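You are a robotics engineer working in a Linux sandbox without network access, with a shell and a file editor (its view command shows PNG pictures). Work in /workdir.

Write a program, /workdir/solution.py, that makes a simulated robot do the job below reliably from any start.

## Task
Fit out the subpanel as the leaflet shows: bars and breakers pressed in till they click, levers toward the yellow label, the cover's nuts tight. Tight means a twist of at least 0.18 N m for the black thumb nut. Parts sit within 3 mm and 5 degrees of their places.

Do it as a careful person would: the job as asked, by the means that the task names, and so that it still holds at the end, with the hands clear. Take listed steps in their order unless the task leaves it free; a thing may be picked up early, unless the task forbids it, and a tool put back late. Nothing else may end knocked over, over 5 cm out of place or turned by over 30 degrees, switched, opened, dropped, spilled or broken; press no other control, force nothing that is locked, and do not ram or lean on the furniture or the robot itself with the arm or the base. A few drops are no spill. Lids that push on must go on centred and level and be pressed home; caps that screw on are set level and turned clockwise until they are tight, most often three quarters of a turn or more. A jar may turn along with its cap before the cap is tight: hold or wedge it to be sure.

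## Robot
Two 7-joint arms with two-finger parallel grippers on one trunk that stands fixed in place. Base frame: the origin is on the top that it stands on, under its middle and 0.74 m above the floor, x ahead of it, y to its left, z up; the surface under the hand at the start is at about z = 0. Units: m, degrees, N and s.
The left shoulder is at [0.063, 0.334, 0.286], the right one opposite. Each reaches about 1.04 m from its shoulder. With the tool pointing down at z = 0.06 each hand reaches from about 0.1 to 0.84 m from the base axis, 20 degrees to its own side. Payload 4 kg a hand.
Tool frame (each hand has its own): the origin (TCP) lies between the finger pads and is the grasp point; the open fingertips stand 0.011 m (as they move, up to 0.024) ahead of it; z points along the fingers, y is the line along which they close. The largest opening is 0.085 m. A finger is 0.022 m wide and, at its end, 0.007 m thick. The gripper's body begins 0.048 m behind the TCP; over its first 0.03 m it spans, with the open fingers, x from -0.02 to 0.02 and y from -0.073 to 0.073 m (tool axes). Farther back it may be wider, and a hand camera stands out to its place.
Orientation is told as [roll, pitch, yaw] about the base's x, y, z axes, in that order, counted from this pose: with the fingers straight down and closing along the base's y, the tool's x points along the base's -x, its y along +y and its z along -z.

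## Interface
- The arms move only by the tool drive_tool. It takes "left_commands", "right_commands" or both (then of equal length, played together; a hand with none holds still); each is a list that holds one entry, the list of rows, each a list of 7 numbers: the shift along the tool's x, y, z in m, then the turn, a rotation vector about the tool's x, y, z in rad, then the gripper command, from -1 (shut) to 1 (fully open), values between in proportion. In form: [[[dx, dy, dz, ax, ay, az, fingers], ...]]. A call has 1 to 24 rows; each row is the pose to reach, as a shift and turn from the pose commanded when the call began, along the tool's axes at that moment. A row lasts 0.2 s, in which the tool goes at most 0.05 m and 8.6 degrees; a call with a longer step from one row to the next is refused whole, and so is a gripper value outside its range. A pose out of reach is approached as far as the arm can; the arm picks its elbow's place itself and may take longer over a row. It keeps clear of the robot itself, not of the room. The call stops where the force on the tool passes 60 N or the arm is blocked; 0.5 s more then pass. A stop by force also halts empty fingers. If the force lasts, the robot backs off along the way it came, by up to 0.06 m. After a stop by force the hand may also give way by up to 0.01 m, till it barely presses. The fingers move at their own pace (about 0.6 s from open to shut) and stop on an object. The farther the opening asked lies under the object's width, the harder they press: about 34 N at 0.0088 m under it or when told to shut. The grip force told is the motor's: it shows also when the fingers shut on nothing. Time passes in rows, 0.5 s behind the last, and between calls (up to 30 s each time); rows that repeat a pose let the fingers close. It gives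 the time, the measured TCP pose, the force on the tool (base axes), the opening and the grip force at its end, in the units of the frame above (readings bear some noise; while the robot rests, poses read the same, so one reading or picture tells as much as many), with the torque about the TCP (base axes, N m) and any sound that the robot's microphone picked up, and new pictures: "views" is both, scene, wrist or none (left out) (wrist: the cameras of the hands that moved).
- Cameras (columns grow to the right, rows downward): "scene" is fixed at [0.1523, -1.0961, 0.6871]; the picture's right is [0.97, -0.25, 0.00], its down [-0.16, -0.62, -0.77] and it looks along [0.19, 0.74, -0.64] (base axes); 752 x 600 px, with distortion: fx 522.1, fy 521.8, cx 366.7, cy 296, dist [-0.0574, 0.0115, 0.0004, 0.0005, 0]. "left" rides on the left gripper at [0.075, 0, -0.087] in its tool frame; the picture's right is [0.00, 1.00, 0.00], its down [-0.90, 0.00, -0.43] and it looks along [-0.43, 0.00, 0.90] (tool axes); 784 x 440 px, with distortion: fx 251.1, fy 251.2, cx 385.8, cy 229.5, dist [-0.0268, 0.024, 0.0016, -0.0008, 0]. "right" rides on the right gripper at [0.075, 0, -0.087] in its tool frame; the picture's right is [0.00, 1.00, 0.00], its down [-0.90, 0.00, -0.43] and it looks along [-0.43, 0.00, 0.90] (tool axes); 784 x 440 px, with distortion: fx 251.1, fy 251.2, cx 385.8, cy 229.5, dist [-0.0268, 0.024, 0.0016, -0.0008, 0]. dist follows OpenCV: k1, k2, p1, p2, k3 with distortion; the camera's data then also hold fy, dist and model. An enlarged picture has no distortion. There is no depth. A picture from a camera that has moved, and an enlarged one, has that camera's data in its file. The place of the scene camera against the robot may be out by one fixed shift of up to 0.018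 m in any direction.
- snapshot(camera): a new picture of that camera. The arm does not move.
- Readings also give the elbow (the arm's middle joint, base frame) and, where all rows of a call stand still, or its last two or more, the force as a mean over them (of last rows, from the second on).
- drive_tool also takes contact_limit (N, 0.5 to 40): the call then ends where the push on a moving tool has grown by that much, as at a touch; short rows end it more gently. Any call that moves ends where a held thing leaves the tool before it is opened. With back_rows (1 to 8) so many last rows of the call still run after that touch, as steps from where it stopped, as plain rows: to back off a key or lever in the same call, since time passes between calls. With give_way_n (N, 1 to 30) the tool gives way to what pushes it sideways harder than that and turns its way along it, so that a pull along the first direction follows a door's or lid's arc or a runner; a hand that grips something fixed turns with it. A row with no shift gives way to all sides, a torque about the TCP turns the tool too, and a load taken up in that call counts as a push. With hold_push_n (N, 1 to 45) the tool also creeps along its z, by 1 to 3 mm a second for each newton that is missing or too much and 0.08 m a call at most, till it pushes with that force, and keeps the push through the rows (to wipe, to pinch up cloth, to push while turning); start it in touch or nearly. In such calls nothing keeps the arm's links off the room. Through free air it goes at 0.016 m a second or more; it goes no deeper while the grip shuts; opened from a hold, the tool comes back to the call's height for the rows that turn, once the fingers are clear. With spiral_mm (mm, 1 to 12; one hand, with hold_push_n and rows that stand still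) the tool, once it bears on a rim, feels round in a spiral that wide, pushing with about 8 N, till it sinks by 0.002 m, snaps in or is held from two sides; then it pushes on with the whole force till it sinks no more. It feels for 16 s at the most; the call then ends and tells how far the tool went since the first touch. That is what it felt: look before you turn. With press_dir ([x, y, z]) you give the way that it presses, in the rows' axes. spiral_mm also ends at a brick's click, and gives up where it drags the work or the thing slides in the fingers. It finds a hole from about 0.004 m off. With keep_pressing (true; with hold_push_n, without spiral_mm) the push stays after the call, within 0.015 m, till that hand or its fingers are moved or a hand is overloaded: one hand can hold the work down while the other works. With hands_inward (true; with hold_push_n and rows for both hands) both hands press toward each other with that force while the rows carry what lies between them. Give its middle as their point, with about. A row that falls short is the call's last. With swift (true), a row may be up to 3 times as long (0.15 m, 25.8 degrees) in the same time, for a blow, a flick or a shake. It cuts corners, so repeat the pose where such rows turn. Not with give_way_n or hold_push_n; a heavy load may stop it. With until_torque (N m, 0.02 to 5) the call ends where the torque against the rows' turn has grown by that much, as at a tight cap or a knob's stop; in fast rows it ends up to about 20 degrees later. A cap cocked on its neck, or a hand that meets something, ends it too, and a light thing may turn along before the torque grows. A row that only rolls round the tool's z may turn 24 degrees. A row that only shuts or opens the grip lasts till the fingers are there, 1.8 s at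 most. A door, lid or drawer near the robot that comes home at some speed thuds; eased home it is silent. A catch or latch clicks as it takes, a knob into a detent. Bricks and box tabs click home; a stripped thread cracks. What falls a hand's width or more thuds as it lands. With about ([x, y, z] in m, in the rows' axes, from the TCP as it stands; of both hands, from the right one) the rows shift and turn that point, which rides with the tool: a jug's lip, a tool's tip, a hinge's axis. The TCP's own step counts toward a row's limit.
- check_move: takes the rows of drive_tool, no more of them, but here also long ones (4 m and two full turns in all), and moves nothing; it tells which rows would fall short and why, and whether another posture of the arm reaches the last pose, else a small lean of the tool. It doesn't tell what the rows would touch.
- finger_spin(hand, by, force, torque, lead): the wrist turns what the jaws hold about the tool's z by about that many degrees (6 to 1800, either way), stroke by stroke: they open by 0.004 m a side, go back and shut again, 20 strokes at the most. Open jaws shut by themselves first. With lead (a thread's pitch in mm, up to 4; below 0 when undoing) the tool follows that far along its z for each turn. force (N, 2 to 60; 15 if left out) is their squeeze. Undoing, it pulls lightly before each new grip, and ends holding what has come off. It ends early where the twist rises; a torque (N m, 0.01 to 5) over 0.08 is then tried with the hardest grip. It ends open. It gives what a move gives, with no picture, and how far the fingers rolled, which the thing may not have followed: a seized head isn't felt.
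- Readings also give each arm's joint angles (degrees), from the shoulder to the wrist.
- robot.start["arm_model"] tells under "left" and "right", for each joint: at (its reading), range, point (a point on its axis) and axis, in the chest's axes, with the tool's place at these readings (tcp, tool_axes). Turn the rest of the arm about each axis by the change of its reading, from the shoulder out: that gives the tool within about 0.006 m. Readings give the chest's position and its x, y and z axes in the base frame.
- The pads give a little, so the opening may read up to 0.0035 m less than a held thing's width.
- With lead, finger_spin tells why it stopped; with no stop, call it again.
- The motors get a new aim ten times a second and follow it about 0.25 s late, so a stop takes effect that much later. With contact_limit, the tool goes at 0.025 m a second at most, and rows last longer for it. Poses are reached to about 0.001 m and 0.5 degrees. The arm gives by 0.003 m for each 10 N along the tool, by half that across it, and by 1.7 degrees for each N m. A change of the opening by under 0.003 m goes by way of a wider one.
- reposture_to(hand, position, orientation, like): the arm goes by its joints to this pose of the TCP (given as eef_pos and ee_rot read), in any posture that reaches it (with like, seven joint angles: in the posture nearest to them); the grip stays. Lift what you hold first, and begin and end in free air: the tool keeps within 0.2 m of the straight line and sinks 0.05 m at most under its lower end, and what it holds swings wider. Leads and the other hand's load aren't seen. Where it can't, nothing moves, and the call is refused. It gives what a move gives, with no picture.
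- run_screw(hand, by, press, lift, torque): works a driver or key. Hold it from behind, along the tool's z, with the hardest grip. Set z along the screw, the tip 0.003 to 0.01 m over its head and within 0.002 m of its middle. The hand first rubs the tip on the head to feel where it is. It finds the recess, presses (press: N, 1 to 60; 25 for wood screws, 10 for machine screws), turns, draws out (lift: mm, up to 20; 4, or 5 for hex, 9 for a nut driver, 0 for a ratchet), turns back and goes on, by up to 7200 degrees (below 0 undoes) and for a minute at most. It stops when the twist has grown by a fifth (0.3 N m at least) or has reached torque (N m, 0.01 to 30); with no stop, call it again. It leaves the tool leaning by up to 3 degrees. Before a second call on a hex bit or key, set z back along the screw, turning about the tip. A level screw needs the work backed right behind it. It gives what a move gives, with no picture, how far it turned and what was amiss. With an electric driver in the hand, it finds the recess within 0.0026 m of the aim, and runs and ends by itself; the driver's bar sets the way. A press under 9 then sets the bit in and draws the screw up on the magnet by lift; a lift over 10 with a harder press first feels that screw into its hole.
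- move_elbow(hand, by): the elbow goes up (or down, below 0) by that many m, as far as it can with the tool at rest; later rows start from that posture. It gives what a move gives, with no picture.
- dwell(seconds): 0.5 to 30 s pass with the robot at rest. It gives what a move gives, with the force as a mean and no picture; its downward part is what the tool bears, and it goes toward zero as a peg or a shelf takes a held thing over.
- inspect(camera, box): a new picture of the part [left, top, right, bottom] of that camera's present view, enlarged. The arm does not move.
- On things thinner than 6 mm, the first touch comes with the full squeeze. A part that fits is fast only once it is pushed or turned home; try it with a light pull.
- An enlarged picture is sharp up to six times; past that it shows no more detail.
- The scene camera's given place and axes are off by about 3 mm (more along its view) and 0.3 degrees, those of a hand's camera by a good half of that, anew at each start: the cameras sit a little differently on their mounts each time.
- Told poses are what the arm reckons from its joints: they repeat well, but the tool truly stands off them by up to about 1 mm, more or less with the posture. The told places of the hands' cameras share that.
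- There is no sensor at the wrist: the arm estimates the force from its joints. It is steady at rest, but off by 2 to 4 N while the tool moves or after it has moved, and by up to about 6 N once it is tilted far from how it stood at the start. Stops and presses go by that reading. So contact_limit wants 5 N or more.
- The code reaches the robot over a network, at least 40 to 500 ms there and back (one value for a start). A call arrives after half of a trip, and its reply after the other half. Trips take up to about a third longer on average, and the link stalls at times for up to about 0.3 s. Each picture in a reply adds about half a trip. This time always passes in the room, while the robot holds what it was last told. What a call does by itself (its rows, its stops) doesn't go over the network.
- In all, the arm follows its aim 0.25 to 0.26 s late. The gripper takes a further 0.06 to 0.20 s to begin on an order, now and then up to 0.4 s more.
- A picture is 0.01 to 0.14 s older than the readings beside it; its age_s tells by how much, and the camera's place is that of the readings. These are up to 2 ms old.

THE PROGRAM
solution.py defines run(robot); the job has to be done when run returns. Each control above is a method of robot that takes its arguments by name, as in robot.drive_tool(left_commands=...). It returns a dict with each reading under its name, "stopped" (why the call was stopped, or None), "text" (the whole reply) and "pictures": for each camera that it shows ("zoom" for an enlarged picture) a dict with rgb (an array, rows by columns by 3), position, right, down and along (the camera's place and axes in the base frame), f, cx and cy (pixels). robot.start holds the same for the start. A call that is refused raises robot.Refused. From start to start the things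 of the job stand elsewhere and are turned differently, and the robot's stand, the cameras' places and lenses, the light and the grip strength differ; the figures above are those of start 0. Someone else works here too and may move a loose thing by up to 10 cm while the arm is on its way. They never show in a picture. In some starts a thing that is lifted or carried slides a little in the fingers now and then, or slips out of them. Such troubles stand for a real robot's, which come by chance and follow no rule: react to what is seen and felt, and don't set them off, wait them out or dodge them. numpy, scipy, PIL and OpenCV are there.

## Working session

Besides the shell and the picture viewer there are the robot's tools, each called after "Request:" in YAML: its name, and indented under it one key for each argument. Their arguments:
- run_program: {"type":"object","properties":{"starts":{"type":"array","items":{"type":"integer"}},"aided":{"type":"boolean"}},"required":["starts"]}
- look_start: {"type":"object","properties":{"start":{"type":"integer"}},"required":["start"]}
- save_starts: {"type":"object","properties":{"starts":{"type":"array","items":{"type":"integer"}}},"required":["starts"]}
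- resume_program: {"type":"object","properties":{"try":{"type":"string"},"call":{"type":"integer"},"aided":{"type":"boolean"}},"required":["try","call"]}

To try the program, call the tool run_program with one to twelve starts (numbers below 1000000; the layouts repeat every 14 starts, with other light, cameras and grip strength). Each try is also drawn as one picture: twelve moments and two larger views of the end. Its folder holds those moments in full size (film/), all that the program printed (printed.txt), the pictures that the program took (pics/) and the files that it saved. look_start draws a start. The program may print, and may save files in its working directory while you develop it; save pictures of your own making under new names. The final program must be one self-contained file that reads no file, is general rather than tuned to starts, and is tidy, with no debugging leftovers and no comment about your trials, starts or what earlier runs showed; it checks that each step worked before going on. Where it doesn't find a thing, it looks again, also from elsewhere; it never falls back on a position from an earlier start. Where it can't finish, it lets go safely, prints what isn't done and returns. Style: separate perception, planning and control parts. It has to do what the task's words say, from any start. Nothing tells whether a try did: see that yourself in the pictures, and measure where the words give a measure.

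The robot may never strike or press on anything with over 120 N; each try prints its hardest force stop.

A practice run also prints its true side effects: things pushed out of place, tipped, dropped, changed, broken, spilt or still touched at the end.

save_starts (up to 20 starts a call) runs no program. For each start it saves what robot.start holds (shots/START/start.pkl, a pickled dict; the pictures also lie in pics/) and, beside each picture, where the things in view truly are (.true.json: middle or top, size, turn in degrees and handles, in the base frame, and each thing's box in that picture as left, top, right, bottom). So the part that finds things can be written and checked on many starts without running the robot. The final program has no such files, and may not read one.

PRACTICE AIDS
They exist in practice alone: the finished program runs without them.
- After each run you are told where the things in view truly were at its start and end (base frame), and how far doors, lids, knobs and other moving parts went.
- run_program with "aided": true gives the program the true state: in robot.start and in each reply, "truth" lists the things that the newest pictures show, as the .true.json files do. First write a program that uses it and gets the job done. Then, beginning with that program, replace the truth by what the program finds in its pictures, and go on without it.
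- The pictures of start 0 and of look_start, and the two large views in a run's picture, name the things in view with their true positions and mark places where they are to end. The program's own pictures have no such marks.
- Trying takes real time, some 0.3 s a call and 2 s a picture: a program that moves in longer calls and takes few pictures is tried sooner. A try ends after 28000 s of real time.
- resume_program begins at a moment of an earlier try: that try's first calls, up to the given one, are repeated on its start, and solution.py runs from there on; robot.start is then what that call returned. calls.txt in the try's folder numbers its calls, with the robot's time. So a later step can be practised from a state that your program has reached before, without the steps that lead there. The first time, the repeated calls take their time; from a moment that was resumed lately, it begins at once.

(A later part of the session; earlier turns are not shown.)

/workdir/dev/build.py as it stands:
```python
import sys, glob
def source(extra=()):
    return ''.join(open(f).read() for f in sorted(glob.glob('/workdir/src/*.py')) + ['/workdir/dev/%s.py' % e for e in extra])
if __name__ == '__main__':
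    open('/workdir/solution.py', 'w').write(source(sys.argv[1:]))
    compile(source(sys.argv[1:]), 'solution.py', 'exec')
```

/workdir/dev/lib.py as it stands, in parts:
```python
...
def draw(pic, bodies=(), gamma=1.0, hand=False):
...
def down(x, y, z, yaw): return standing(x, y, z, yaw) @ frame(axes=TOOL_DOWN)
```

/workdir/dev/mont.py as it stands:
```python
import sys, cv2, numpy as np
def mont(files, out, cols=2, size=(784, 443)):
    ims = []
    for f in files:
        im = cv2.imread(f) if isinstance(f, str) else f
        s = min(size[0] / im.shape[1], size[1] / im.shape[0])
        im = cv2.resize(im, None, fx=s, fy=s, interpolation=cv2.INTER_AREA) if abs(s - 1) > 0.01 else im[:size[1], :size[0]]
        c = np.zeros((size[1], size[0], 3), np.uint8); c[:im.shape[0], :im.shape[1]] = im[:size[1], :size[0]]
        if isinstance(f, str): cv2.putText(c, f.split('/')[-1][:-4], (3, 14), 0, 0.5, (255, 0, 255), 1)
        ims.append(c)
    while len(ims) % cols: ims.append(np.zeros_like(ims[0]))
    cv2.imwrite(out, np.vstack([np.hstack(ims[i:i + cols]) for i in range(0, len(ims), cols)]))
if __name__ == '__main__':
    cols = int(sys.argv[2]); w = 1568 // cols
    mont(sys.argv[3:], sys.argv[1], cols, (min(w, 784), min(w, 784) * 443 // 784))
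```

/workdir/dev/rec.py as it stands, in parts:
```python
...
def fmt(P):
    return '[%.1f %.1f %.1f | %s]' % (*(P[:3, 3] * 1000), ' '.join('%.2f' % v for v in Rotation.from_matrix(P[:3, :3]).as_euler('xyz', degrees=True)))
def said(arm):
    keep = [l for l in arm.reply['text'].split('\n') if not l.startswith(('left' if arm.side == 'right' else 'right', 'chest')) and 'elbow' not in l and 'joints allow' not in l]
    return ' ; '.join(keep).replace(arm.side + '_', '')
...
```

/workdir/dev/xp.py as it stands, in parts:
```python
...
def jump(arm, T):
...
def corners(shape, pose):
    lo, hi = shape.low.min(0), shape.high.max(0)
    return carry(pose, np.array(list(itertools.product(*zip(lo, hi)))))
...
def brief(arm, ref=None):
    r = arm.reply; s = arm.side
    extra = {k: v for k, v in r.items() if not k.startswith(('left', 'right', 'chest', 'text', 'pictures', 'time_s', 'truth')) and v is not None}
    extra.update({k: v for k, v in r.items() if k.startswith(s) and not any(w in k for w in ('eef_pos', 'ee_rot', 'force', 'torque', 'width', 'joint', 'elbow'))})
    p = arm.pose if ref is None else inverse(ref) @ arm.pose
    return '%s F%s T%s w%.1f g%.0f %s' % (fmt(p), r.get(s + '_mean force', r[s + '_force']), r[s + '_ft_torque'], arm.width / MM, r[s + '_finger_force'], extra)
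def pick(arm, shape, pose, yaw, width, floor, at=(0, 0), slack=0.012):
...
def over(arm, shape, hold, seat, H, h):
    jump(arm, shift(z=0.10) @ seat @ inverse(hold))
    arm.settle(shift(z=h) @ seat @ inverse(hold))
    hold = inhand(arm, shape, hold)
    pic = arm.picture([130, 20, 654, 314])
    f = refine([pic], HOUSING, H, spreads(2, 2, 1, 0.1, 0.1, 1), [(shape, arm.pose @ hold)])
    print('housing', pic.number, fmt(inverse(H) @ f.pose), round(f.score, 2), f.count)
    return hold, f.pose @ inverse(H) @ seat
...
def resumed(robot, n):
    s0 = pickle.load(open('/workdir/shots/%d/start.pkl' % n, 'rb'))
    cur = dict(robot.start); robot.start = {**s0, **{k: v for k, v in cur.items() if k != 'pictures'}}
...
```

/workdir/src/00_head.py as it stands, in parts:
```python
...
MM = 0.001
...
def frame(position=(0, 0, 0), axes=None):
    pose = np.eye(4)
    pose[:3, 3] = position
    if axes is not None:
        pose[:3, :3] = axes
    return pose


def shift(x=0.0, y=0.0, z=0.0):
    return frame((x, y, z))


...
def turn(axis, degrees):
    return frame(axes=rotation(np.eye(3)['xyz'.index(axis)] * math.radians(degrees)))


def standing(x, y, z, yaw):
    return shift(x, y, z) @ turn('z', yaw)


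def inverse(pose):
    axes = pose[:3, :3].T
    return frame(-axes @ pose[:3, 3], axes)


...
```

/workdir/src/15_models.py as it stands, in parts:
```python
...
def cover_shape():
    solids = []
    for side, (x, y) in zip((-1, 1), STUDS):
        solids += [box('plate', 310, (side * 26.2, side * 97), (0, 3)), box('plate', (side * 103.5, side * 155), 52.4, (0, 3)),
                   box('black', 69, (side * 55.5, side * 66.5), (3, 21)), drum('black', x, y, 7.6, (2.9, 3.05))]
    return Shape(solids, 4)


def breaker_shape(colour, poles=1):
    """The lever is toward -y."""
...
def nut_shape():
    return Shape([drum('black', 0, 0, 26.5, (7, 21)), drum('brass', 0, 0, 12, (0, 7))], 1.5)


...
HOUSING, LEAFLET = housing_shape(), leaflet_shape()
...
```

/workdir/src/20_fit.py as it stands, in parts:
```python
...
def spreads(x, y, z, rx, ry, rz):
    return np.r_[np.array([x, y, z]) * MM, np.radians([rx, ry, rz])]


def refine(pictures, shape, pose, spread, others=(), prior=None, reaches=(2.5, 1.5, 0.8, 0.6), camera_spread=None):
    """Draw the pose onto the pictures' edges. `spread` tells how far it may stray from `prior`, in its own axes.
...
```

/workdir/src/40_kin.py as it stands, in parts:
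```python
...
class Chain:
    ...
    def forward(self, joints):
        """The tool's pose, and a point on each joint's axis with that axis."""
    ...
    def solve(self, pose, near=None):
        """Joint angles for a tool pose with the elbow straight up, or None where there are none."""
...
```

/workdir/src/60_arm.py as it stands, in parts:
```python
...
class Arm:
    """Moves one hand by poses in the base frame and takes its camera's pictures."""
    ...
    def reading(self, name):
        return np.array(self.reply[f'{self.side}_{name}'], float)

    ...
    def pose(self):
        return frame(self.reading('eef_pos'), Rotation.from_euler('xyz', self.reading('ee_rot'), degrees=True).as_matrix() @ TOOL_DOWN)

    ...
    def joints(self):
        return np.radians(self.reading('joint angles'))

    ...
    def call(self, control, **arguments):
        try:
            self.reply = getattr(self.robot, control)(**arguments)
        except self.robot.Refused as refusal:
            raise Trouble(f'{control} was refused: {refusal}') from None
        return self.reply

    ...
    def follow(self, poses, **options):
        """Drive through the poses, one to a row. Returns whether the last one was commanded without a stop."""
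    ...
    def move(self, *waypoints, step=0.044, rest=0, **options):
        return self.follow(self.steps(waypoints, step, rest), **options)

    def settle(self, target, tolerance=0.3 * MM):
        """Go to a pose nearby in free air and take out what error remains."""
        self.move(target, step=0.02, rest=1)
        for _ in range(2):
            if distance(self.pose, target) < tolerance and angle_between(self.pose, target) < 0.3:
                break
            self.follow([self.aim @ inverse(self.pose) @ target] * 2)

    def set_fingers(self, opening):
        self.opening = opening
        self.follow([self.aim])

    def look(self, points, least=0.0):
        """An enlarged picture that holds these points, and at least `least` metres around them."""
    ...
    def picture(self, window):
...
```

View /tmp/a.png

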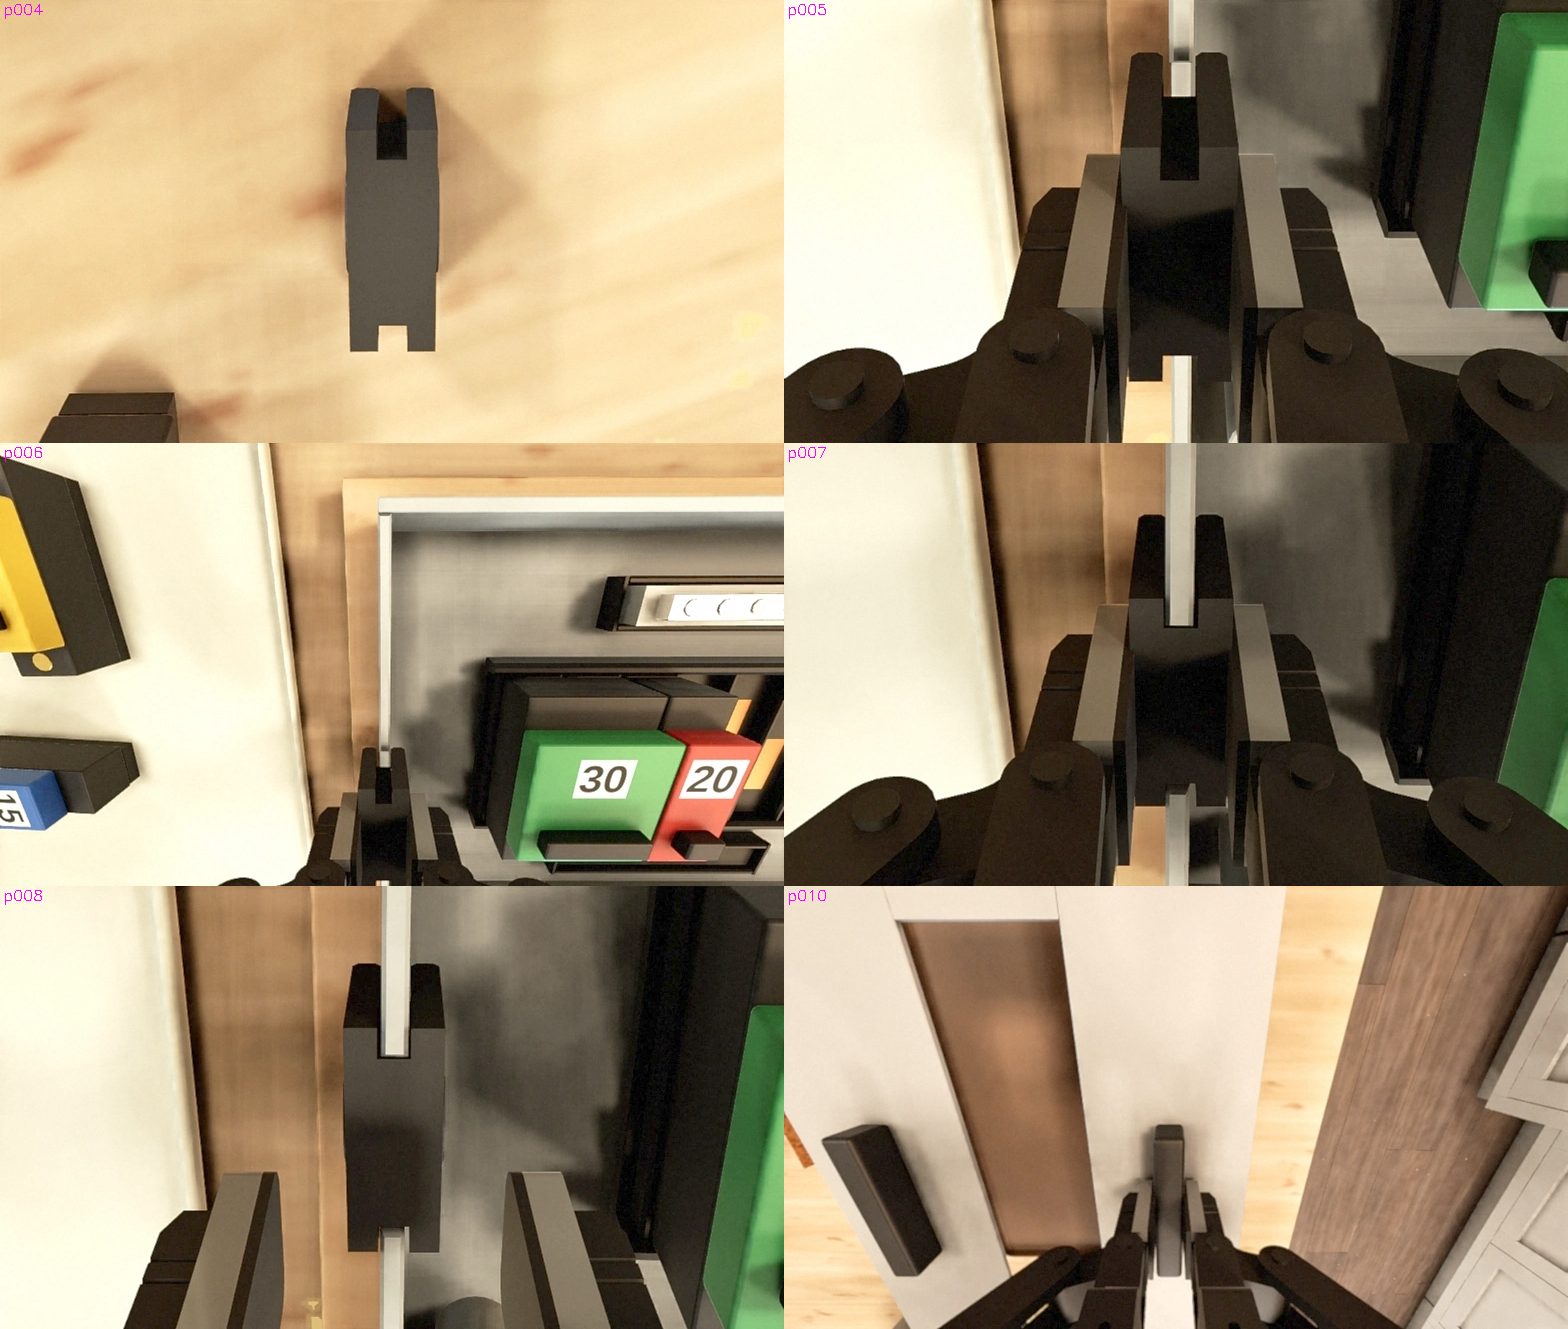

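```bash
cd /workdir && sed -i "s/'time_s', 'truth')) and v is not None/'time_s', 'truth', 'stops so far', 'stopped in')) and v is not None/" dev/xp.py && cat > dev/x4.py <<'EOF'

def run(robot):
    resumed(robot, 3)
    L, R = Arm(robot, 'left'), Arm(robot, 'right')
    R.camera_fix[:] = spreads(0.28, 1.8, -2.74, -0.12, -0.07, 0.23)
    L.camera_fix[:] = spreads(0.23, 0.43, 0.33, 0.14, -0.16, 0.08)
    H = standing(0.3455, 0.2207, 0, -90.8)
    R.opening = 0; L.opening = 0.03
    c = cover_shape()
    hold = frame(np.array([-0.1, -60.9, 30.5]) * MM, Rotation.from_euler('xyz', [179.8, 0.11, 0.19], degrees=True).as_matrix())
    hold = inverse(R.pose) @ standing(0.2862, -0.211, 0.1338, 1.51)
    print(fmt(hold))
    seat = H @ shift(z=0.071)
    for s in (seat, seat @ turn('z', 180)):
        q = R.chain.solve(s @ inverse(hold)); print(None if q is None else np.degrees(q).round())
    cands = [(abs(R.chain.solve(s @ inverse(hold))[6] - R.joints[6]), i) for i, s in enumerate((seat, seat @ turn('z', 180))) if R.chain.solve(s @ inverse(hold)) is not None]
    seat = seat @ turn('z', 180 * min(cands)[1])
    fitted = [(breaker_shape('green', 2), H @ standing(-0.0762, 0, 0.0298, 0)), (breaker_shape('red'), H @ standing(-0.0381, 0, 0.0298, 0))]
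    jump(R, shift(z=0.08) @ seat @ inverse(hold))
    for h in (0.08, 0.03):
        R.settle(shift(z=h) @ seat @ inverse(hold))
        P = R.pose @ hold
        pic = R.picture([60, 0, 724, 374])
        f = refine([pic], c, P, spreads(2, 2, 2, 3, 2, 1), [(HOUSING, H)] + fitted, reaches=(6, 4, 2, 1, 0.7))
        print('cover in hand', pic.number, fmt(inverse(P) @ f.pose), f.score, f.spread[:3] / MM, np.degrees(f.spread[3:]))
        hold = inverse(R.pose) @ f.pose
        g = refine([pic], HOUSING, H, spreads(2, 2, 1, 0.1, 0.1, 1), [(c, f.pose)] + fitted)
        print('housing', fmt(inverse(H) @ g.pose), g.score, g.count, g.spread[:3] / MM, np.degrees(g.spread[3:]))
    T = seat @ inverse(hold)
    R.settle(shift(z=0.028) @ T); print(brief(R, T))
    for z in (20, 16, 14, 12, 8, 2, 0, -2, -4):
        R.move(shift(z=z * MM) @ T, step=0.002, rest=2, contact_limit=10)
        print('  z', z, brief(R, T)[:170], R.reply.get('heard'))
        if R.stopped: break
    R.move(R.aim @ shift(z=-0.003))
    R.set_fingers(0.03); print(brief(R, T))
    R.move(shift(z=0.12) @ T, rest=1)
    pic = R.picture([60, 0, 724, 374])
    f = refine([pic], c, seat, spreads(2, 2, 2, 3, 2, 1), [(HOUSING, H)] + fitted, reaches=(6, 4, 2, 1, 0.7))
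    print('cover', fmt(inverse(H) @ f.pose), f.score)
    jump(R, down(0.4, -0.3, 0.26, 180))
    n = nut_shape()
    hold = pick(L, n, standing(0.189, 0.609, 0.004, 0), -90, 0.0265, 0.008, slack=0.016)
    seat = H @ standing(0.1342, 0.074, 0.074, 90)
    hold, seat = over(L, n, hold, seat, H, 0.022)
    T = seat @ inverse(hold)
    L.settle(shift(z=0.018) @ T); print(brief(L, T), np.degrees(L.joints))
    L.look(corners(n, L.pose @ hold), 0.02)
    print(_t)
EOF
python3 dev/build.py rec xp x4
```

```text
(no output)
```

Request:
resume_program:
  try: "009_start3"
  call: 145

```text
start 3: the program ran to its end; ended at 278 s after 43 calls; force stops 0; side effects: sp nut0 is still touched; picture: runs/010_start3/film.png
truly, at the start (base frame, m): subpanel housing middle [0.346, 0.22, 0.044], turned -91.0 degrees; cable grommet middle [0.043, 0.603, 0.015], turned -112.0 degrees; cable grommet middle [0.126, 0.213, 0.015], turned 173.0 degrees; subpanel cover middle [0.287, -0.211, 0.015], turned 2.0 degrees; green double breaker middle [0.33, 0.478, 0.037], turned -90.0 degrees; red breaker middle [0.239, 0.47, 0.037], turned 37.0 degrees; yellow breaker middle [0.425, 0.514, 0.037], turned -90.0 degrees; blue breaker middle [0.096, 0.521, 0.033], turned 68.0 degrees; red breaker middle [0.4, 0.749, 0.033], turned 8.0 degrees; blue breaker middle [0.333, 0.555, 0.037], turned 176.0 degrees; yellow breaker middle [0.328, 0.735, 0.033], turned 75.0 degrees; white neutral bar middle [0.189, -0.015, 0.012], turned 160.0 degrees; green ground bar middle [0.206, 0.703, 0.012], turned 143.0 degrees; black thumb nut middle [0.189, 0.609, 0.015], turned 88.0 degrees; black thumb nut middle [0.153, 0.413, 0.011], turned 159.0 degrees; subpanel leaflet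 middle [0.59, 0.168, 0.133], turned -89.0 degrees
truly, at the end (base frame, m): subpanel housing middle [0.345, 0.22, 0.044], turned -91.0 degrees; cable grommet middle [0.348, 0.373, 0.056], turned 90.0 degrees; cable grommet middle [0.126, 0.213, 0.015], turned 173.0 degrees; subpanel cover middle [0.345, 0.22, 0.083], turned 89.0 degrees; green double breaker middle [0.346, 0.296, 0.063], turned -91.0 degrees; red breaker middle [0.346, 0.258, 0.063], turned -91.0 degrees; yellow breaker middle [0.43, 0.512, 0.037], turned -90.0 degrees; blue breaker middle [0.096, 0.521, 0.033], turned 68.0 degrees; red breaker middle [0.4, 0.749, 0.033], turned 8.0 degrees; blue breaker middle [0.338, 0.554, 0.037], turned 176.0 degrees; yellow breaker middle [0.328, 0.735, 0.033], turned 75.0 degrees; white neutral bar middle [0.412, 0.22, 0.044], turned 89.0 degrees; green ground bar middle [0.206, 0.703, 0.012], turned 143.0 degrees; black thumb nut middle [0.417, 0.086, 0.104], turned 88.0 degrees; black thumb nut middle [0.153, 0.413, 0.011], turned 159.0 degrees; subpanel leaflet middle [0.59, 0.168, 0.133], turned -89.0 degrees
[0.4 -61.1 29.8 | -179.90 0.10 0.09]
[  68.   49.    0.   69.   -0.   61. -158.]
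[58. 57.  0. 52.  0. 71. 32.]
cover in hand 1 [0.1 -0.4 -0.9 | -0.41 -0.12 -0.04] 0.8259338428286843 [0.14110714 0.15065572 0.2534718 ] [0.16845676 0.21062053 0.14025757]
housing [0.2 -0.3 -0.1 | 0.00 0.00 0.05] 0.5602944281834584 121 [0.47029717 0.49084123 0.80031175] [0.09975038 0.09862053 0.32649071]
cover in hand 2 [0.1 0.2 -0.1 | 0.22 -0.07 -0.03] 0.8842218005605127 [0.12449299 0.13918472 0.23059043] [0.16017652 0.18676401 0.12174532]
housing [0.2 -0.1 0.2 | 0.00 -0.00 -0.10] 0.6265450811441908 97 [0.52806522 0.51314697 0.86156953] [0.09975111 0.0993931  0.45289217]
[0.3 -0.9 -28.1 | 0.00 0.09 -0.04] F[0.8, 0.0, -0.3] T[-0.03, -0.28, 0.0] w11.9 g27 {}
  z 20 [0.2 0.2 -20.1 | 0.00 0.09 -0.04] F[-0.05, -0.69, 0.14] T[-0.03, -0.3, -0.05] w11.9 g28 {} None
  z 16 [0.1 -0.0 -16.1 | 0.00 0.09 -0.04] F[-0.48, 1.0, 0.25] T[-0.13, -0.53, -0.12] w11.9 g27 {} None
  z 14 [-0.1 0.2 -13.7 | 0.00 0.09 -0.04] F[-0.28, 0.18, 0.71] T[-0.02, -0.37, 0.0] w11.9 g28 {} None
  z 12 [0.0 0.2 -12.1 | 0.00 0.09 -0.04] F[-0.6, -0.05, 0.35] T[0.09, -0.4, -0.01] w11.9 g28 {} None
  z 8 [-0.4 0.1 -7.8 | 0.00 0.09 -0.04] F[0.23, 0.43, -0.77] T[-0.15, -0.25, -0.05] w11.9 g27 {} None
  z 2 [-0.2 0.3 -1.4 | 0.00 0.09 -0.04] F[-0.75, 0.2, 0.1] T[-0.06, -0.49, -0.06] w11.9 g28 {} None
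  z 0 [-0.2 0.5 -0.5 | 0.10 0.19 -0.04] F[-0.34, 0.67, 1.17] T[-0.04, -0.27, -0.15] w11.9 g28 {} None
  z -2 [0.0 0.6 -0.5 | 0.10 0.19 -0.04] F[1.1, 0.7, 4.12] T[-0.25, -0.09, -0.23] w11.9 g28 {} None
  z -4 [0.1 0.5 -0.5 | 0.10 0.19 -0.04] F[-0.19, -1.69, 7.58] T[0.25, -0.11, -0.15] w11.9 g28 {} None
[-0.6 -0.2 -0.4 | 0.20 0.19 -0.04] F[0.14, 0.22, 1.27] T[-0.06, -0.16, -0.35] w30.5 g0 {}
cover [0.2 -0.6 71.9 | -0.17 0.02 -179.88] 0.9339224436743596
seen 4 [189.2 609.4 3.9 | -0.00 0.00 -4.00] 0.83
 down [-0.5 -0.3 0.0 | -0.10 0.10 0.10] F[-0.7, 1.0, 1.3] T[-0.12, -0.18, 0.14] w42.1 g0 {}
 shut [-0.4 -0.5 -1.2 | -0.00 0.20 0.10] F[-2.67, 0.68, 2.08] T[-0.12, -0.38, -0.1] w25.9 g28 {}
 up [-0.5 -0.3 -0.4 | -0.10 0.20 0.00] F[-0.9, 0.5, 0.1] T[-0.14, -0.3, -0.09] w25.9 g28 {}
in hand 5 [0.3 -0.2 -1.4 | 0.17 0.03 0.00] 0.87 34 [0.28 0.45 0.53] [0.97 0.99 1.  ]
housing 6 [0.1 0.8 0.6 | -0.00 -0.01 0.04] 0.34 559
[0.1 -1.1 -17.9 | -0.27 -0.02 -0.16] F[-1.6, -0.1, 0.2] T[0.24, -0.33, 0.04] w25.9 g28 {} [  34.8   29.     0.7  104.8   -0.3   46.  -123.4]
{'call': 103.21020364761353, 'n': 36, 'pic': 12.762096881866455}
```

```bash
cd /workdir && tail -2 runs/010_start3/calls.txt; cat > /tmp/v.py <<'EOF'
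import sys; sys.path.insert(0, '/workdir/dev')
from lib import *
ims = [draw(P('010', n), gamma=0.8) for n in (1, 2, 4, 5, 6, 7)]
cv2.imwrite('/tmp/a.png', np.vstack([np.hstack(ims[i:i+2]) for i in (0, 2, 4)]))
EOF
rm -f /tmp/a.png; python3 /tmp/v.py
cat > dev/x5.py <<'EOF'

def run(robot):
    resumed(robot, 3)
    L = Arm(robot, 'left'); L.opening = 0
    T = shift(z=-0.018) @ L.pose
    n = nut_shape()
    for z in (14, 12, 10, 8, 6, 4, 2, 0):
        L.move(shift(z=z * MM) @ T, step=0.002, rest=2, contact_limit=6)
        print('  z', z, brief(L, T)[:170], L.reply.get('heard'))
        if L.stopped or L.reading('force')[2] > 5: break
    L.look(L.pose[:3, 3] - [0, 0, 0.025], 0.03)
    for i in range(3):
        L.call('finger_spin', hand='left', by=720, force=25, torque=0.25, lead=1.0)
        print(said(L))
        print(brief(L, T)[:100])
        L.look(L.pose[:3, 3] - [0, 0, 0.025], 0.03)
    print(_t)
EOF
python3 dev/build.py rec xp x5
```

```text
187 278.1 s drive_tool
188 278.2 s inspect
```

View /tmp/a.png

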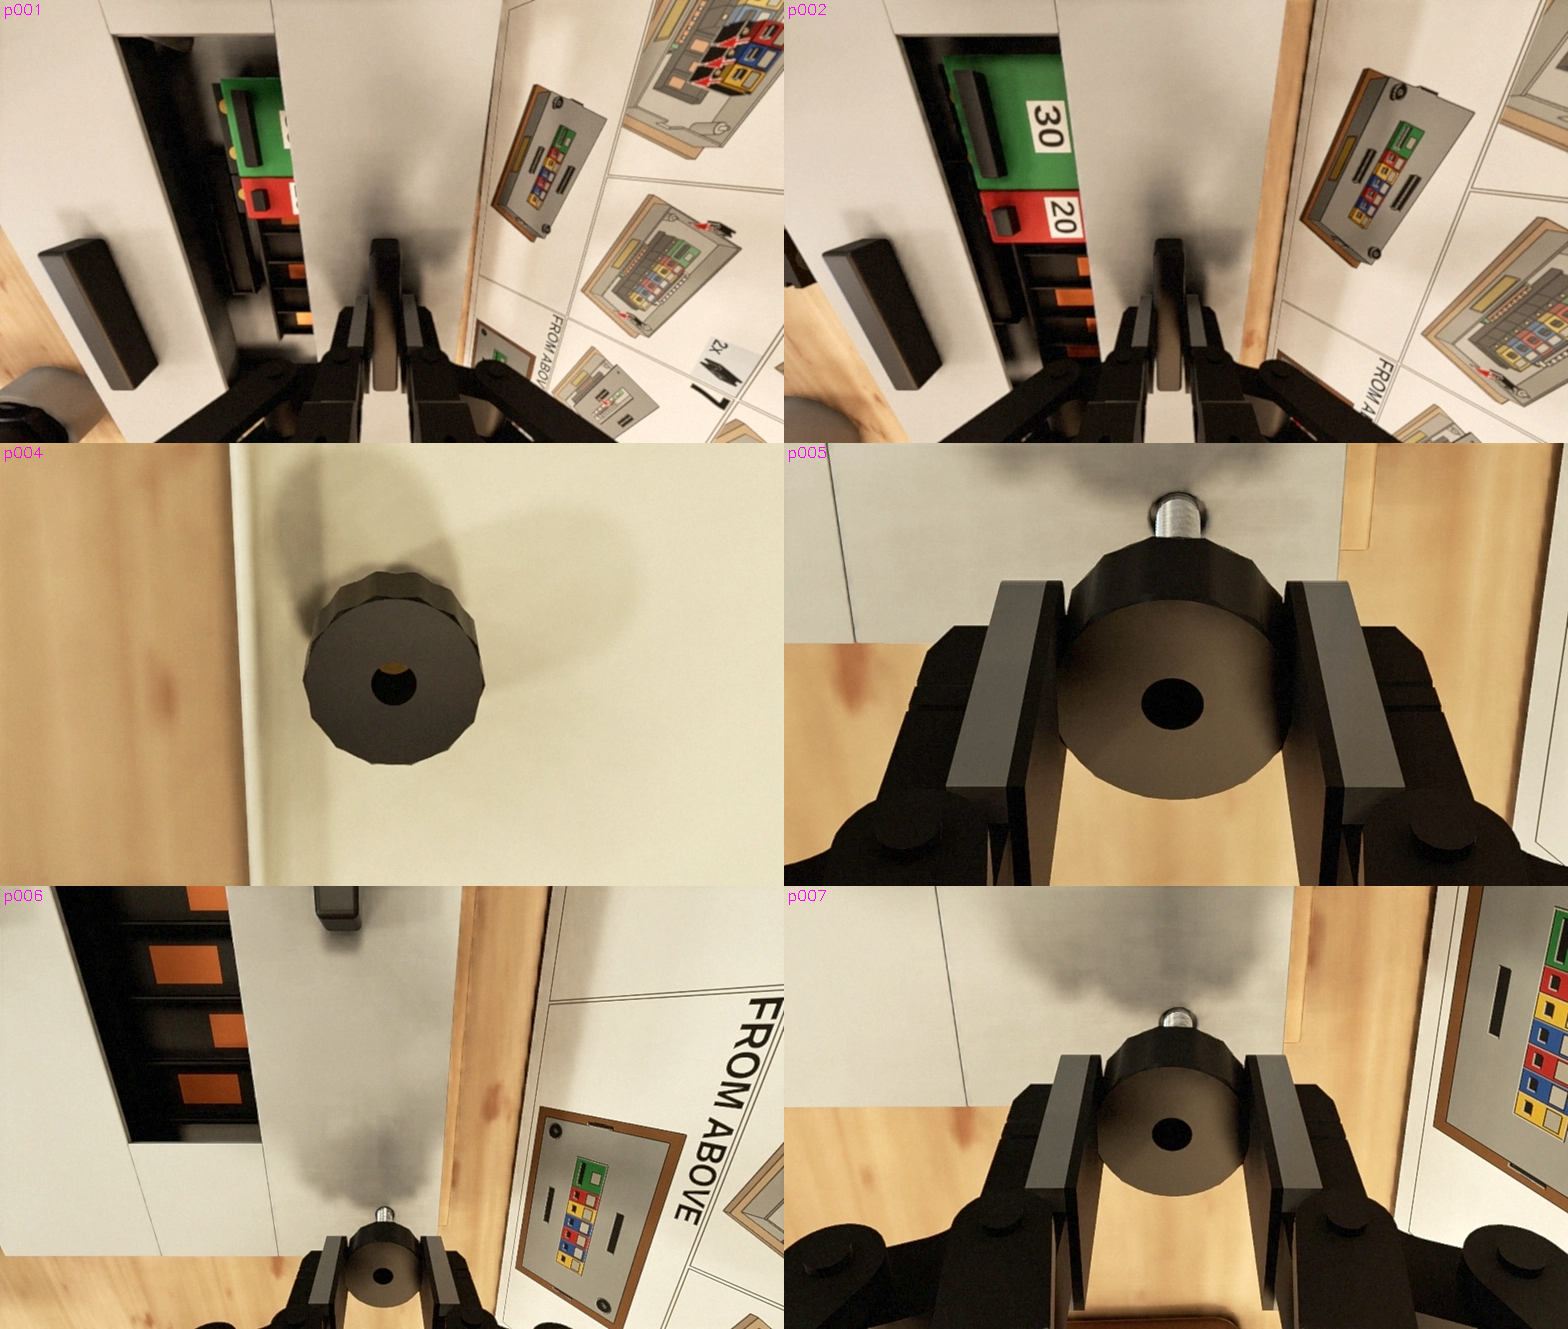

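Request:
resume_program:
  try: "010_start3"
  call: 188

```text
start 3: the program ran to its end; ended at 455 s after 12 calls; force stops 0; side effects: none; picture: runs/011_start3/film.png
truly, at the start (base frame, m): subpanel housing middle [0.346, 0.22, 0.044], turned -91.0 degrees; cable grommet middle [0.043, 0.603, 0.015], turned -112.0 degrees; cable grommet middle [0.126, 0.213, 0.015], turned 173.0 degrees; subpanel cover middle [0.287, -0.211, 0.015], turned 2.0 degrees; green double breaker middle [0.33, 0.478, 0.037], turned -90.0 degrees; red breaker middle [0.239, 0.47, 0.037], turned 37.0 degrees; yellow breaker middle [0.425, 0.514, 0.037], turned -90.0 degrees; blue breaker middle [0.096, 0.521, 0.033], turned 68.0 degrees; red breaker middle [0.4, 0.749, 0.033], turned 8.0 degrees; blue breaker middle [0.333, 0.555, 0.037], turned 176.0 degrees; yellow breaker middle [0.328, 0.735, 0.033], turned 75.0 degrees; white neutral bar middle [0.189, -0.015, 0.012], turned 160.0 degrees; green ground bar middle [0.206, 0.703, 0.012], turned 143.0 degrees; black thumb nut middle [0.189, 0.609, 0.015], turned 88.0 degrees; black thumb nut middle [0.153, 0.413, 0.011], turned 159.0 degrees; subpanel leaflet middle [0.59, 0.168, 0.133], turned -89.0 degrees
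truly, at the end (base frame, m): subpanel housing middle [0.345, 0.22, 0.044], turned -91.0 degrees; cable grommet middle [0.348, 0.373, 0.056], turned 90.0 degrees; cable grommet middle [0.126, 0.213, 0.015], turned 173.0 degrees; subpanel cover middle [0.345, 0.22, 0.083], turned 89.0 degrees; green double breaker middle [0.346, 0.296, 0.063], turned -91.0 degrees; red breaker middle [0.346, 0.258, 0.063], turned -91.0 degrees; yellow breaker middle [0.43, 0.512, 0.037], turned -90.0 degrees; blue breaker middle [0.096, 0.521, 0.033], turned 68.0 degrees; red breaker middle [0.4, 0.749, 0.033], turned 8.0 degrees; blue breaker middle [0.338, 0.554, 0.037], turned 176.0 degrees; yellow breaker middle [0.328, 0.735, 0.033], turned 75.0 degrees; green ground bar middle [0.206, 0.703, 0.012], turned 143.0 degrees; black thumb nut middle [0.417, 0.085, 0.086], turned 88.0 degrees; black thumb nut middle [0.153, 0.413, 0.011], turned 159.0 degrees; subpanel leaflet middle [0.59, 0.168, 0.133], turned -89.0 degrees; brown cover tray middle [0.287, -0.211, 0.007], turned -88.0 degrees
  z 14 [0.0 0.4 -13.9 | 0.00 0.00 0.00] F[-0.87, -0.51, 0.89] T[0.25, -0.15, 0.06] w25.9 g28 {} None
  z 12 [-0.1 0.2 -11.9 | 0.00 0.00 0.00] F[-1.71, -0.2, 2.18] T[0.1, -0.33, 0.04] w25.9 g28 {} None
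  z 10 [-0.1 0.1 -9.9 | 0.00 0.00 0.00] F[-2.42, -1.87, 0.97] T[0.46, -0.34, 0.02] w25.9 g28 {} None
  z 8 [-0.4 0.4 -7.9 | 0.00 0.00 0.00] F[-0.17, -1.91, 0.52] T[0.27, -0.05, 0.06] w25.9 g28 {} None
  z 6 [-1.0 0.8 -5.4 | 0.10 0.00 -0.00] F[-0.01, -1.87, -0.83] T[0.06, -0.16, 0.11] w25.7 g28 {'stopped': "stopped in row 3 (left hand): the force on the tool changed by as muc None
time_s: 334.2 ; eef_pos: [0.4173, 0.085, 0.1124] ; ee_rot: [-0.3, 0.5, 89.4] ; force: [-0.2, -2.4, 0.4] ; mean force: [0.36, -1.87, 0.11] ; ft_torque: [0.39, -0.03, -0.05] ; gripper_width: 0.0389 ; finger_force: 0.1 ; joint angles: [11.7, 35.1, -33.2, 104.9, 25.3, 47.0, 33.1] ; stops so far: 1, the hardest at 65 N ; fingers rolled: 720.0 ; strokes: 5
[-0.4 0.8 -3.3 | -0.00 0.50 179.90] F[0.36, -1.87, 0.11] T[0.39, -0.03, -0.05] w38.9 g0 {'fingers ro
time_s: 394.6 ; eef_pos: [0.4172, 0.0858, 0.1093] ; ee_rot: [-1.0, 1.0, 88.9] ; force: [1.1, 0.3, 0.4] ; mean force: [1.28, -0.48, 0.89] ; ft_torque: [-0.03, 0.1, -0.13] ; gripper_width: 0.0389 ; finger_force: 0.0 ; joint angles: [15.3, 33.4, -27.1, 106.3, 20.9, 43.8, 37.6] ; stops so far: 1, the hardest at 65 N ; fingers rolled: 720.0 ; strokes: 6
[0.4 0.7 -0.2 | 0.70 1.00 -179.61] F[1.28, -0.48, 0.89] T[-0.03, 0.1, -0.13] w38.9 g0 {'fingers roll
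time_s: 454.9 ; eef_pos: [0.4172, 0.0858, 0.1076] ; ee_rot: [-1.8, 0.9, 88.5] ; force: [-0.7, -1.5, 0.1] ; mean force: [-0.2, -1.07, 0.24] ; ft_torque: [0.28, -0.07, 0.0] ; gripper_width: 0.0389 ; finger_force: 0.1 ; joint angles: [17.0, 32.8, -24.9, 107.1, 20.4, 42.3, 38.3] ; stops so far: 1, the hardest at 65 N ; fingers rolled: 720.0 ; strokes: 6
[0.4 0.7 1.5 | 1.50 0.90 -179.20] F[-0.2, -1.07, 0.24] T[0.28, -0.07, 0.0] w38.9 g0 {'fingers rolled
{'call': 311.7177047729492, 'n': 8, 'pic': 8.618331909179688}
```

```bash
cd /workdir && cat runs/011_start3/printed.txt | head -3 | cut -c1-200; tail -14 runs/011_start3/calls.txt; cat > /tmp/v.py <<'EOF'
import sys; sys.path.insert(0, '/workdir/dev')
from lib import *
ims = [draw(P('011', n), gamma=0.7) for n in (1, 2, 3, 4)]
cv2.imwrite('/tmp/a.png', np.vstack([np.hstack(ims[i:i+2]) for i in (0, 2)]))
EOF
rm -f /tmp/a.png; python3 /tmp/v.py
```

```text
  z 14 [0.0 0.4 -13.9 | 0.00 0.00 0.00] F[-0.87, -0.51, 0.89] T[0.25, -0.15, 0.06] w25.9 g28 {} None
  z 12 [-0.1 0.2 -11.9 | 0.00 0.00 0.00] F[-1.71, -0.2, 2.18] T[0.1, -0.33, 0.04] w25.9 g28 {} None
  z 10 [-0.1 0.1 -9.9 | 0.00 0.00 0.00] F[-2.42, -1.87, 0.97] T[0.46, -0.34, 0.02] w25.9 g28 {} None
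187 278.1 s drive_tool
188 278.2 s inspect
189 279.7 s drive_tool
190 280.9 s drive_tool
191 282.1 s drive_tool
192 283.2 s drive_tool
193 284.5 s drive_tool
194 284.6 s inspect
195 334.2 s finger_spin
196 334.3 s inspect
197 394.6 s finger_spin
198 394.7 s inspect
199 454.9 s finger_spin
200 455.0 s inspect
```

View /tmp/a.png

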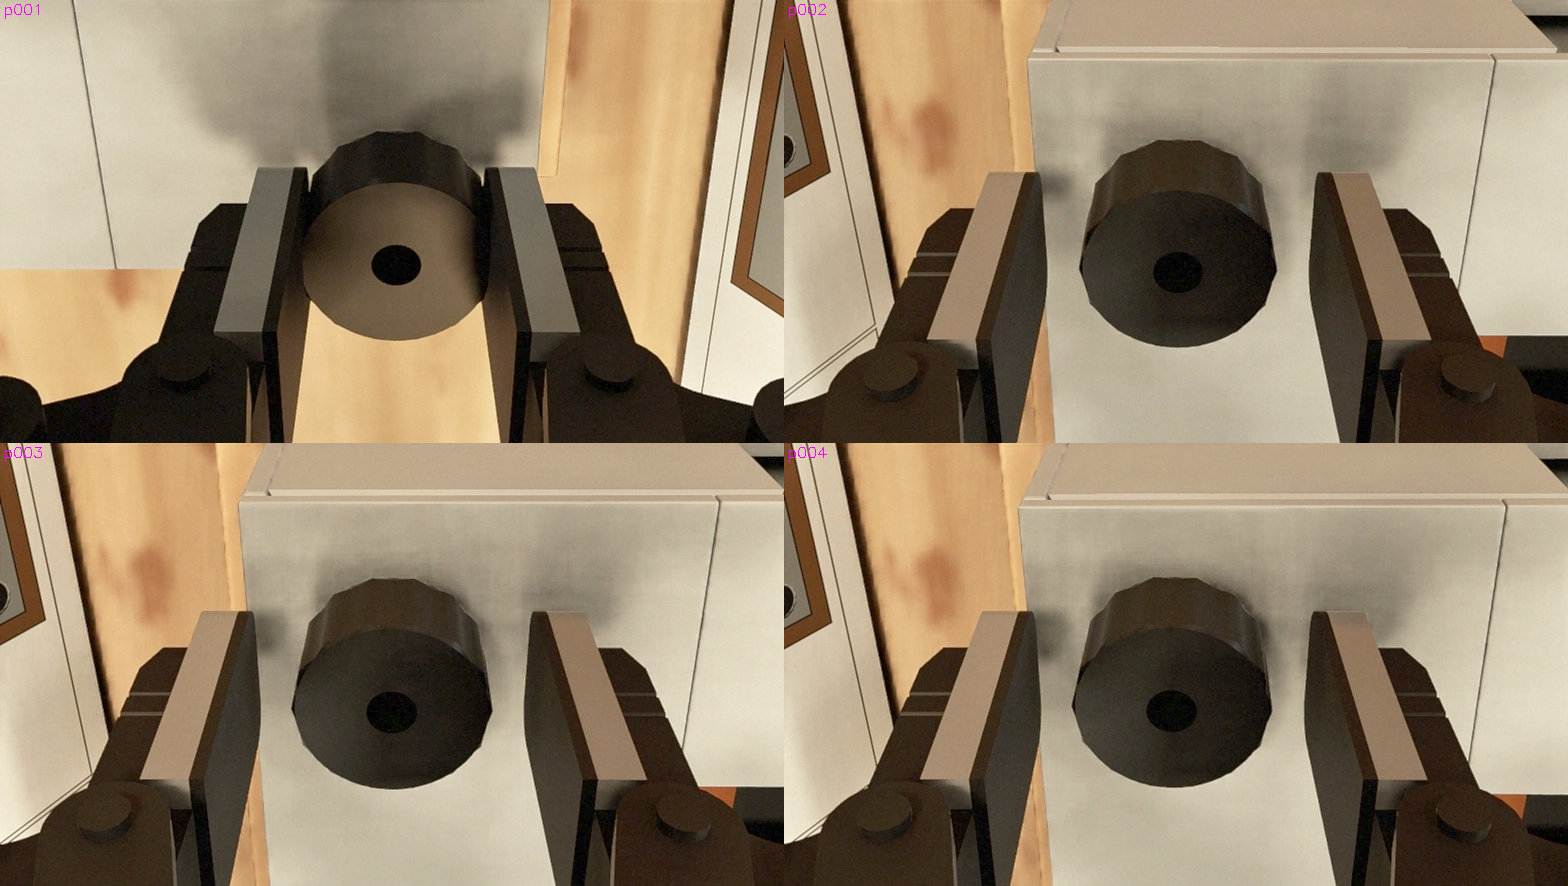

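```bash
cd /workdir && cat > dev/x6.py <<'EOF'

def run(robot):
    resumed(robot, 3)
    L = Arm(robot, 'left'); L.opening = 0
    T = shift(z=-0.018) @ L.pose
    n = nut_shape()
    L.move(shift(z=-0.002) @ T, step=0.002, contact_limit=6)
    print(brief(L, T)[:100])
    def roll(deg, step=23.5, **o):
        k = math.ceil(abs(deg) / step)
        return L.follow([L.aim @ turn('z', deg * (i + 1) / k) for i in range(k)], **o)
    def sign(): return np.sign(L.chain.forward(L.joints)[2][6] @ L.pose[:3, 2])
    print('sign', sign())
    C = L.pose
    for i in range(9):
        L.set_fingers(0.034)
        back = -150 - sign() * math.degrees(L.joints[6])
        if abs(back) > 1: roll(back)
        if i: L.follow([L.aim @ shift(z=0.0008)])
        L.set_fingers(0)
        t0 = L.reading('ft_torque')[2]; a0 = math.degrees(L.joints[6]); s0 = brief(L, T)[:90]
        ok = roll(300, until_torque=0.3)
        print(i, s0, '\n   ', brief(L, T)[:100], 'turned %.0f' % (math.degrees(L.joints[6]) - a0), L.reply['time_s'], L.stopped, L.reply.get('heard'))
        if not ok: break
    for j in range(6):
        a0 = math.degrees(L.joints[6])
        L.follow([L.aim @ turn('z', 2), L.aim @ turn('z', 4)] + [L.aim @ turn('z', 4)] * 2)
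        print('   ', brief(L, T)[:100], 'turned %.1f' % (math.degrees(L.joints[6]) - a0), L.reply.get('heard'))
    L.look(L.pose[:3, 3] - [0, 0, 0.025], 0.03)
    L.set_fingers(0.034)
    L.call('finger_spin', hand='left', by=90, force=25, torque=0.25, lead=1.0)
    print(said(L))
    print(_t)
EOF
python3 dev/build.py rec xp x6
```

```text
(no output)
```

Request:
resume_program:
  try: "010_start3"
  call: 188

```text
start 3: the program ran to its end; ended at 404 s after 49 calls; force stops 0; side effects: none; picture: runs/012_start3/film.png
truly, at the start (base frame, m): subpanel housing middle [0.346, 0.22, 0.044], turned -91.0 degrees; cable grommet middle [0.043, 0.603, 0.015], turned -112.0 degrees; cable grommet middle [0.126, 0.213, 0.015], turned 173.0 degrees; subpanel cover middle [0.287, -0.211, 0.015], turned 2.0 degrees; green double breaker middle [0.33, 0.478, 0.037], turned -90.0 degrees; red breaker middle [0.239, 0.47, 0.037], turned 37.0 degrees; yellow breaker middle [0.425, 0.514, 0.037], turned -90.0 degrees; blue breaker middle [0.096, 0.521, 0.033], turned 68.0 degrees; red breaker middle [0.4, 0.749, 0.033], turned 8.0 degrees; blue breaker middle [0.333, 0.555, 0.037], turned 176.0 degrees; yellow breaker middle [0.328, 0.735, 0.033], turned 75.0 degrees; white neutral bar middle [0.189, -0.015, 0.012], turned 160.0 degrees; green ground bar middle [0.206, 0.703, 0.012], turned 143.0 degrees; black thumb nut middle [0.189, 0.609, 0.015], turned 88.0 degrees; black thumb nut middle [0.153, 0.413, 0.011], turned 159.0 degrees; subpanel leaflet middle [0.59, 0.168, 0.133], turned -89.0 degrees
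truly, at the end (base frame, m): subpanel housing middle [0.345, 0.22, 0.044], turned -91.0 degrees; cable grommet middle [0.348, 0.373, 0.056], turned 90.0 degrees; cable grommet middle [0.126, 0.213, 0.015], turned 173.0 degrees; subpanel cover middle [0.345, 0.22, 0.083], turned 89.0 degrees; green double breaker middle [0.346, 0.296, 0.063], turned -91.0 degrees; red breaker middle [0.346, 0.258, 0.063], turned -91.0 degrees; yellow breaker middle [0.43, 0.512, 0.037], turned -90.0 degrees; blue breaker middle [0.096, 0.521, 0.033], turned 68.0 degrees; red breaker middle [0.4, 0.749, 0.033], turned 8.0 degrees; blue breaker middle [0.338, 0.554, 0.037], turned 176.0 degrees; yellow breaker middle [0.328, 0.735, 0.033], turned 75.0 degrees; green ground bar middle [0.206, 0.703, 0.012], turned 143.0 degrees; black thumb nut middle [0.418, 0.085, 0.085], turned 59.0 degrees; black thumb nut middle [0.153, 0.413, 0.011], turned 159.0 degrees; subpanel leaflet middle [0.59, 0.168, 0.133], turned -89.0 degrees; brown cover tray middle [0.287, -0.211, 0.007], turned -88.0 degrees
5 0.03 34.30] F[0.91, 0.17, -0.12] T[-0.19, -0.12, -0.04] w26.5 g28 { 
    [0.5 1.0 -3.2 | -0.23 -0.07 -26.10] F[-0.7, 0.4, 0.8] T[0.16, -0.28, 0.13] w25.9 g28 {} turned 189 315.3 None None
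3 [-0.1 1.0 -2.4 | 0.05 -0.07 34.10] F[0.03, -1.29, 0.47] T[0.13, 0.0, 0.07] w26.7 g28 {} 
    [-0.2 0.6 -1.6 | -0.03 -0.17 -25.80] F[-2.3, -0.6, -0.8] T[0.1, -0.2, 0.05] w26.5 g28 {} turned 189 327.8 None None
4 [-0.1 1.0 -2.1 | -0.15 -0.07 34.80] F[0.43, -1.32, 0.2] T[0.04, -0.18, -0.06] w26.7 g28 {} 
    [0.6 1.0 -1.2 | -0.03 -0.17 -25.60] F[3.4, 0.6, -0.5] T[0.24, -0.03, -0.18] w26.7 g28 {} turned 188 344.6 None None
5 [-0.4 1.0 -1.2 | -0.15 0.03 35.20] F[0.69, 0.06, 0.25] T[-0.15, -0.22, 0.03] w26.5 g28 {} 
    [0.2 0.3 -0.4 | -0.03 -0.17 -24.90] F[-1.0, -2.1, -2.3] T[0.2, -0.14, -0.1] w25.9 g28 {} turned 186 358.3 None None
6 [-0.6 0.8 -0.1 | 0.04 0.03 35.60] F[-0.51, -2.16, 1.33] T[0.3, -0.11, 0.25] w26.5 g28 {} 
    [0.6 1.4 0.6 | -0.13 -0.08 -24.40] F[3.0, 1.2, -3.1] T[0.09, -0.11, -0.1] w25.9 g28 {} turned 186 372.0 None None
7 [-0.6 1.3 -0.1 | 0.24 0.13 35.40] F[-0.47, 0.12, 1.15] T[-0.15, -0.18, -0.01] w26.7 g28 {} 
    [0.5 0.2 0.2 | 0.09 -0.28 111.80] F[0.3, 1.2, 0.9] T[0.09, 0.1, 0.17] w26.5 g28 {'stopped': 'stopped turned 40 382.6 stopped in row 4 (left hand): the torque grew by the amount asked; the commanded pose is now the measured one None
    [0.2 0.7 0.0 | 0.47 -0.17 115.40] F[-0.19, 1.02, 1.87] T[0.4, 0.07, -0.07] w26.5 g28 {} turned 2.3 None
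    [0.1 1.0 0.0 | 0.55 -0.16 119.60] F[0.18, 0.98, 1.19] T[-0.03, -0.14, 0.15] w25.9 g27 {} turned 3.3 None
    [0.1 1.0 0.0 | 0.43 -0.15 123.60] F[0.19, -0.43, 1.39] T[0.37, 0.06, 0.09] w25.9 g28 {} turned 3.2 None
    [0.1 1.1 0.1 | 0.42 -0.14 127.30] F[0.81, -1.51, 0.24] T[0.26, 0.03, -0.15] w25.7 g28 {} turned 3.1 None
    [0.1 1.1 0.1 | 0.40 -0.03 131.40] F[-1.05, -1.09, -0.12] T[0.44, -0.15, 0.12] w25.7 g28 {} turned 3.2 None
    [0.1 1.2 0.1 | 0.39 -0.01 135.00] F[-0.65, -0.7, 0.81] T[0.53, -0.29, 0.0] w25.7 g28 {} turned 3.0 None
time_s: 404.0 ; eef_pos: [0.4179, 0.0855, 0.1089] ; ee_rot: [-0.4, 0.2, 130.9] ; force: [-0.4, -0.6, 0.7] ; mean force: [-0.25, -0.43, 0.78] ; ft_torque: [0.3, 0.02, -0.03] ; gripper_width: 0.0389 ; finger_force: 0.0 ; joint angles: [44.0, 31.1, 13.7, 106.2, -9.8, 43.6, 24.0] ; stops so far: 1, the hardest at 65 N ; fingers rolled: 1.0 ; strokes: 2 ; stopped: the twist at the wrist rose to the torque asked for
{'call': 226.64238572120667, 'n': 48, 'pic': 1.8579685688018799}
```

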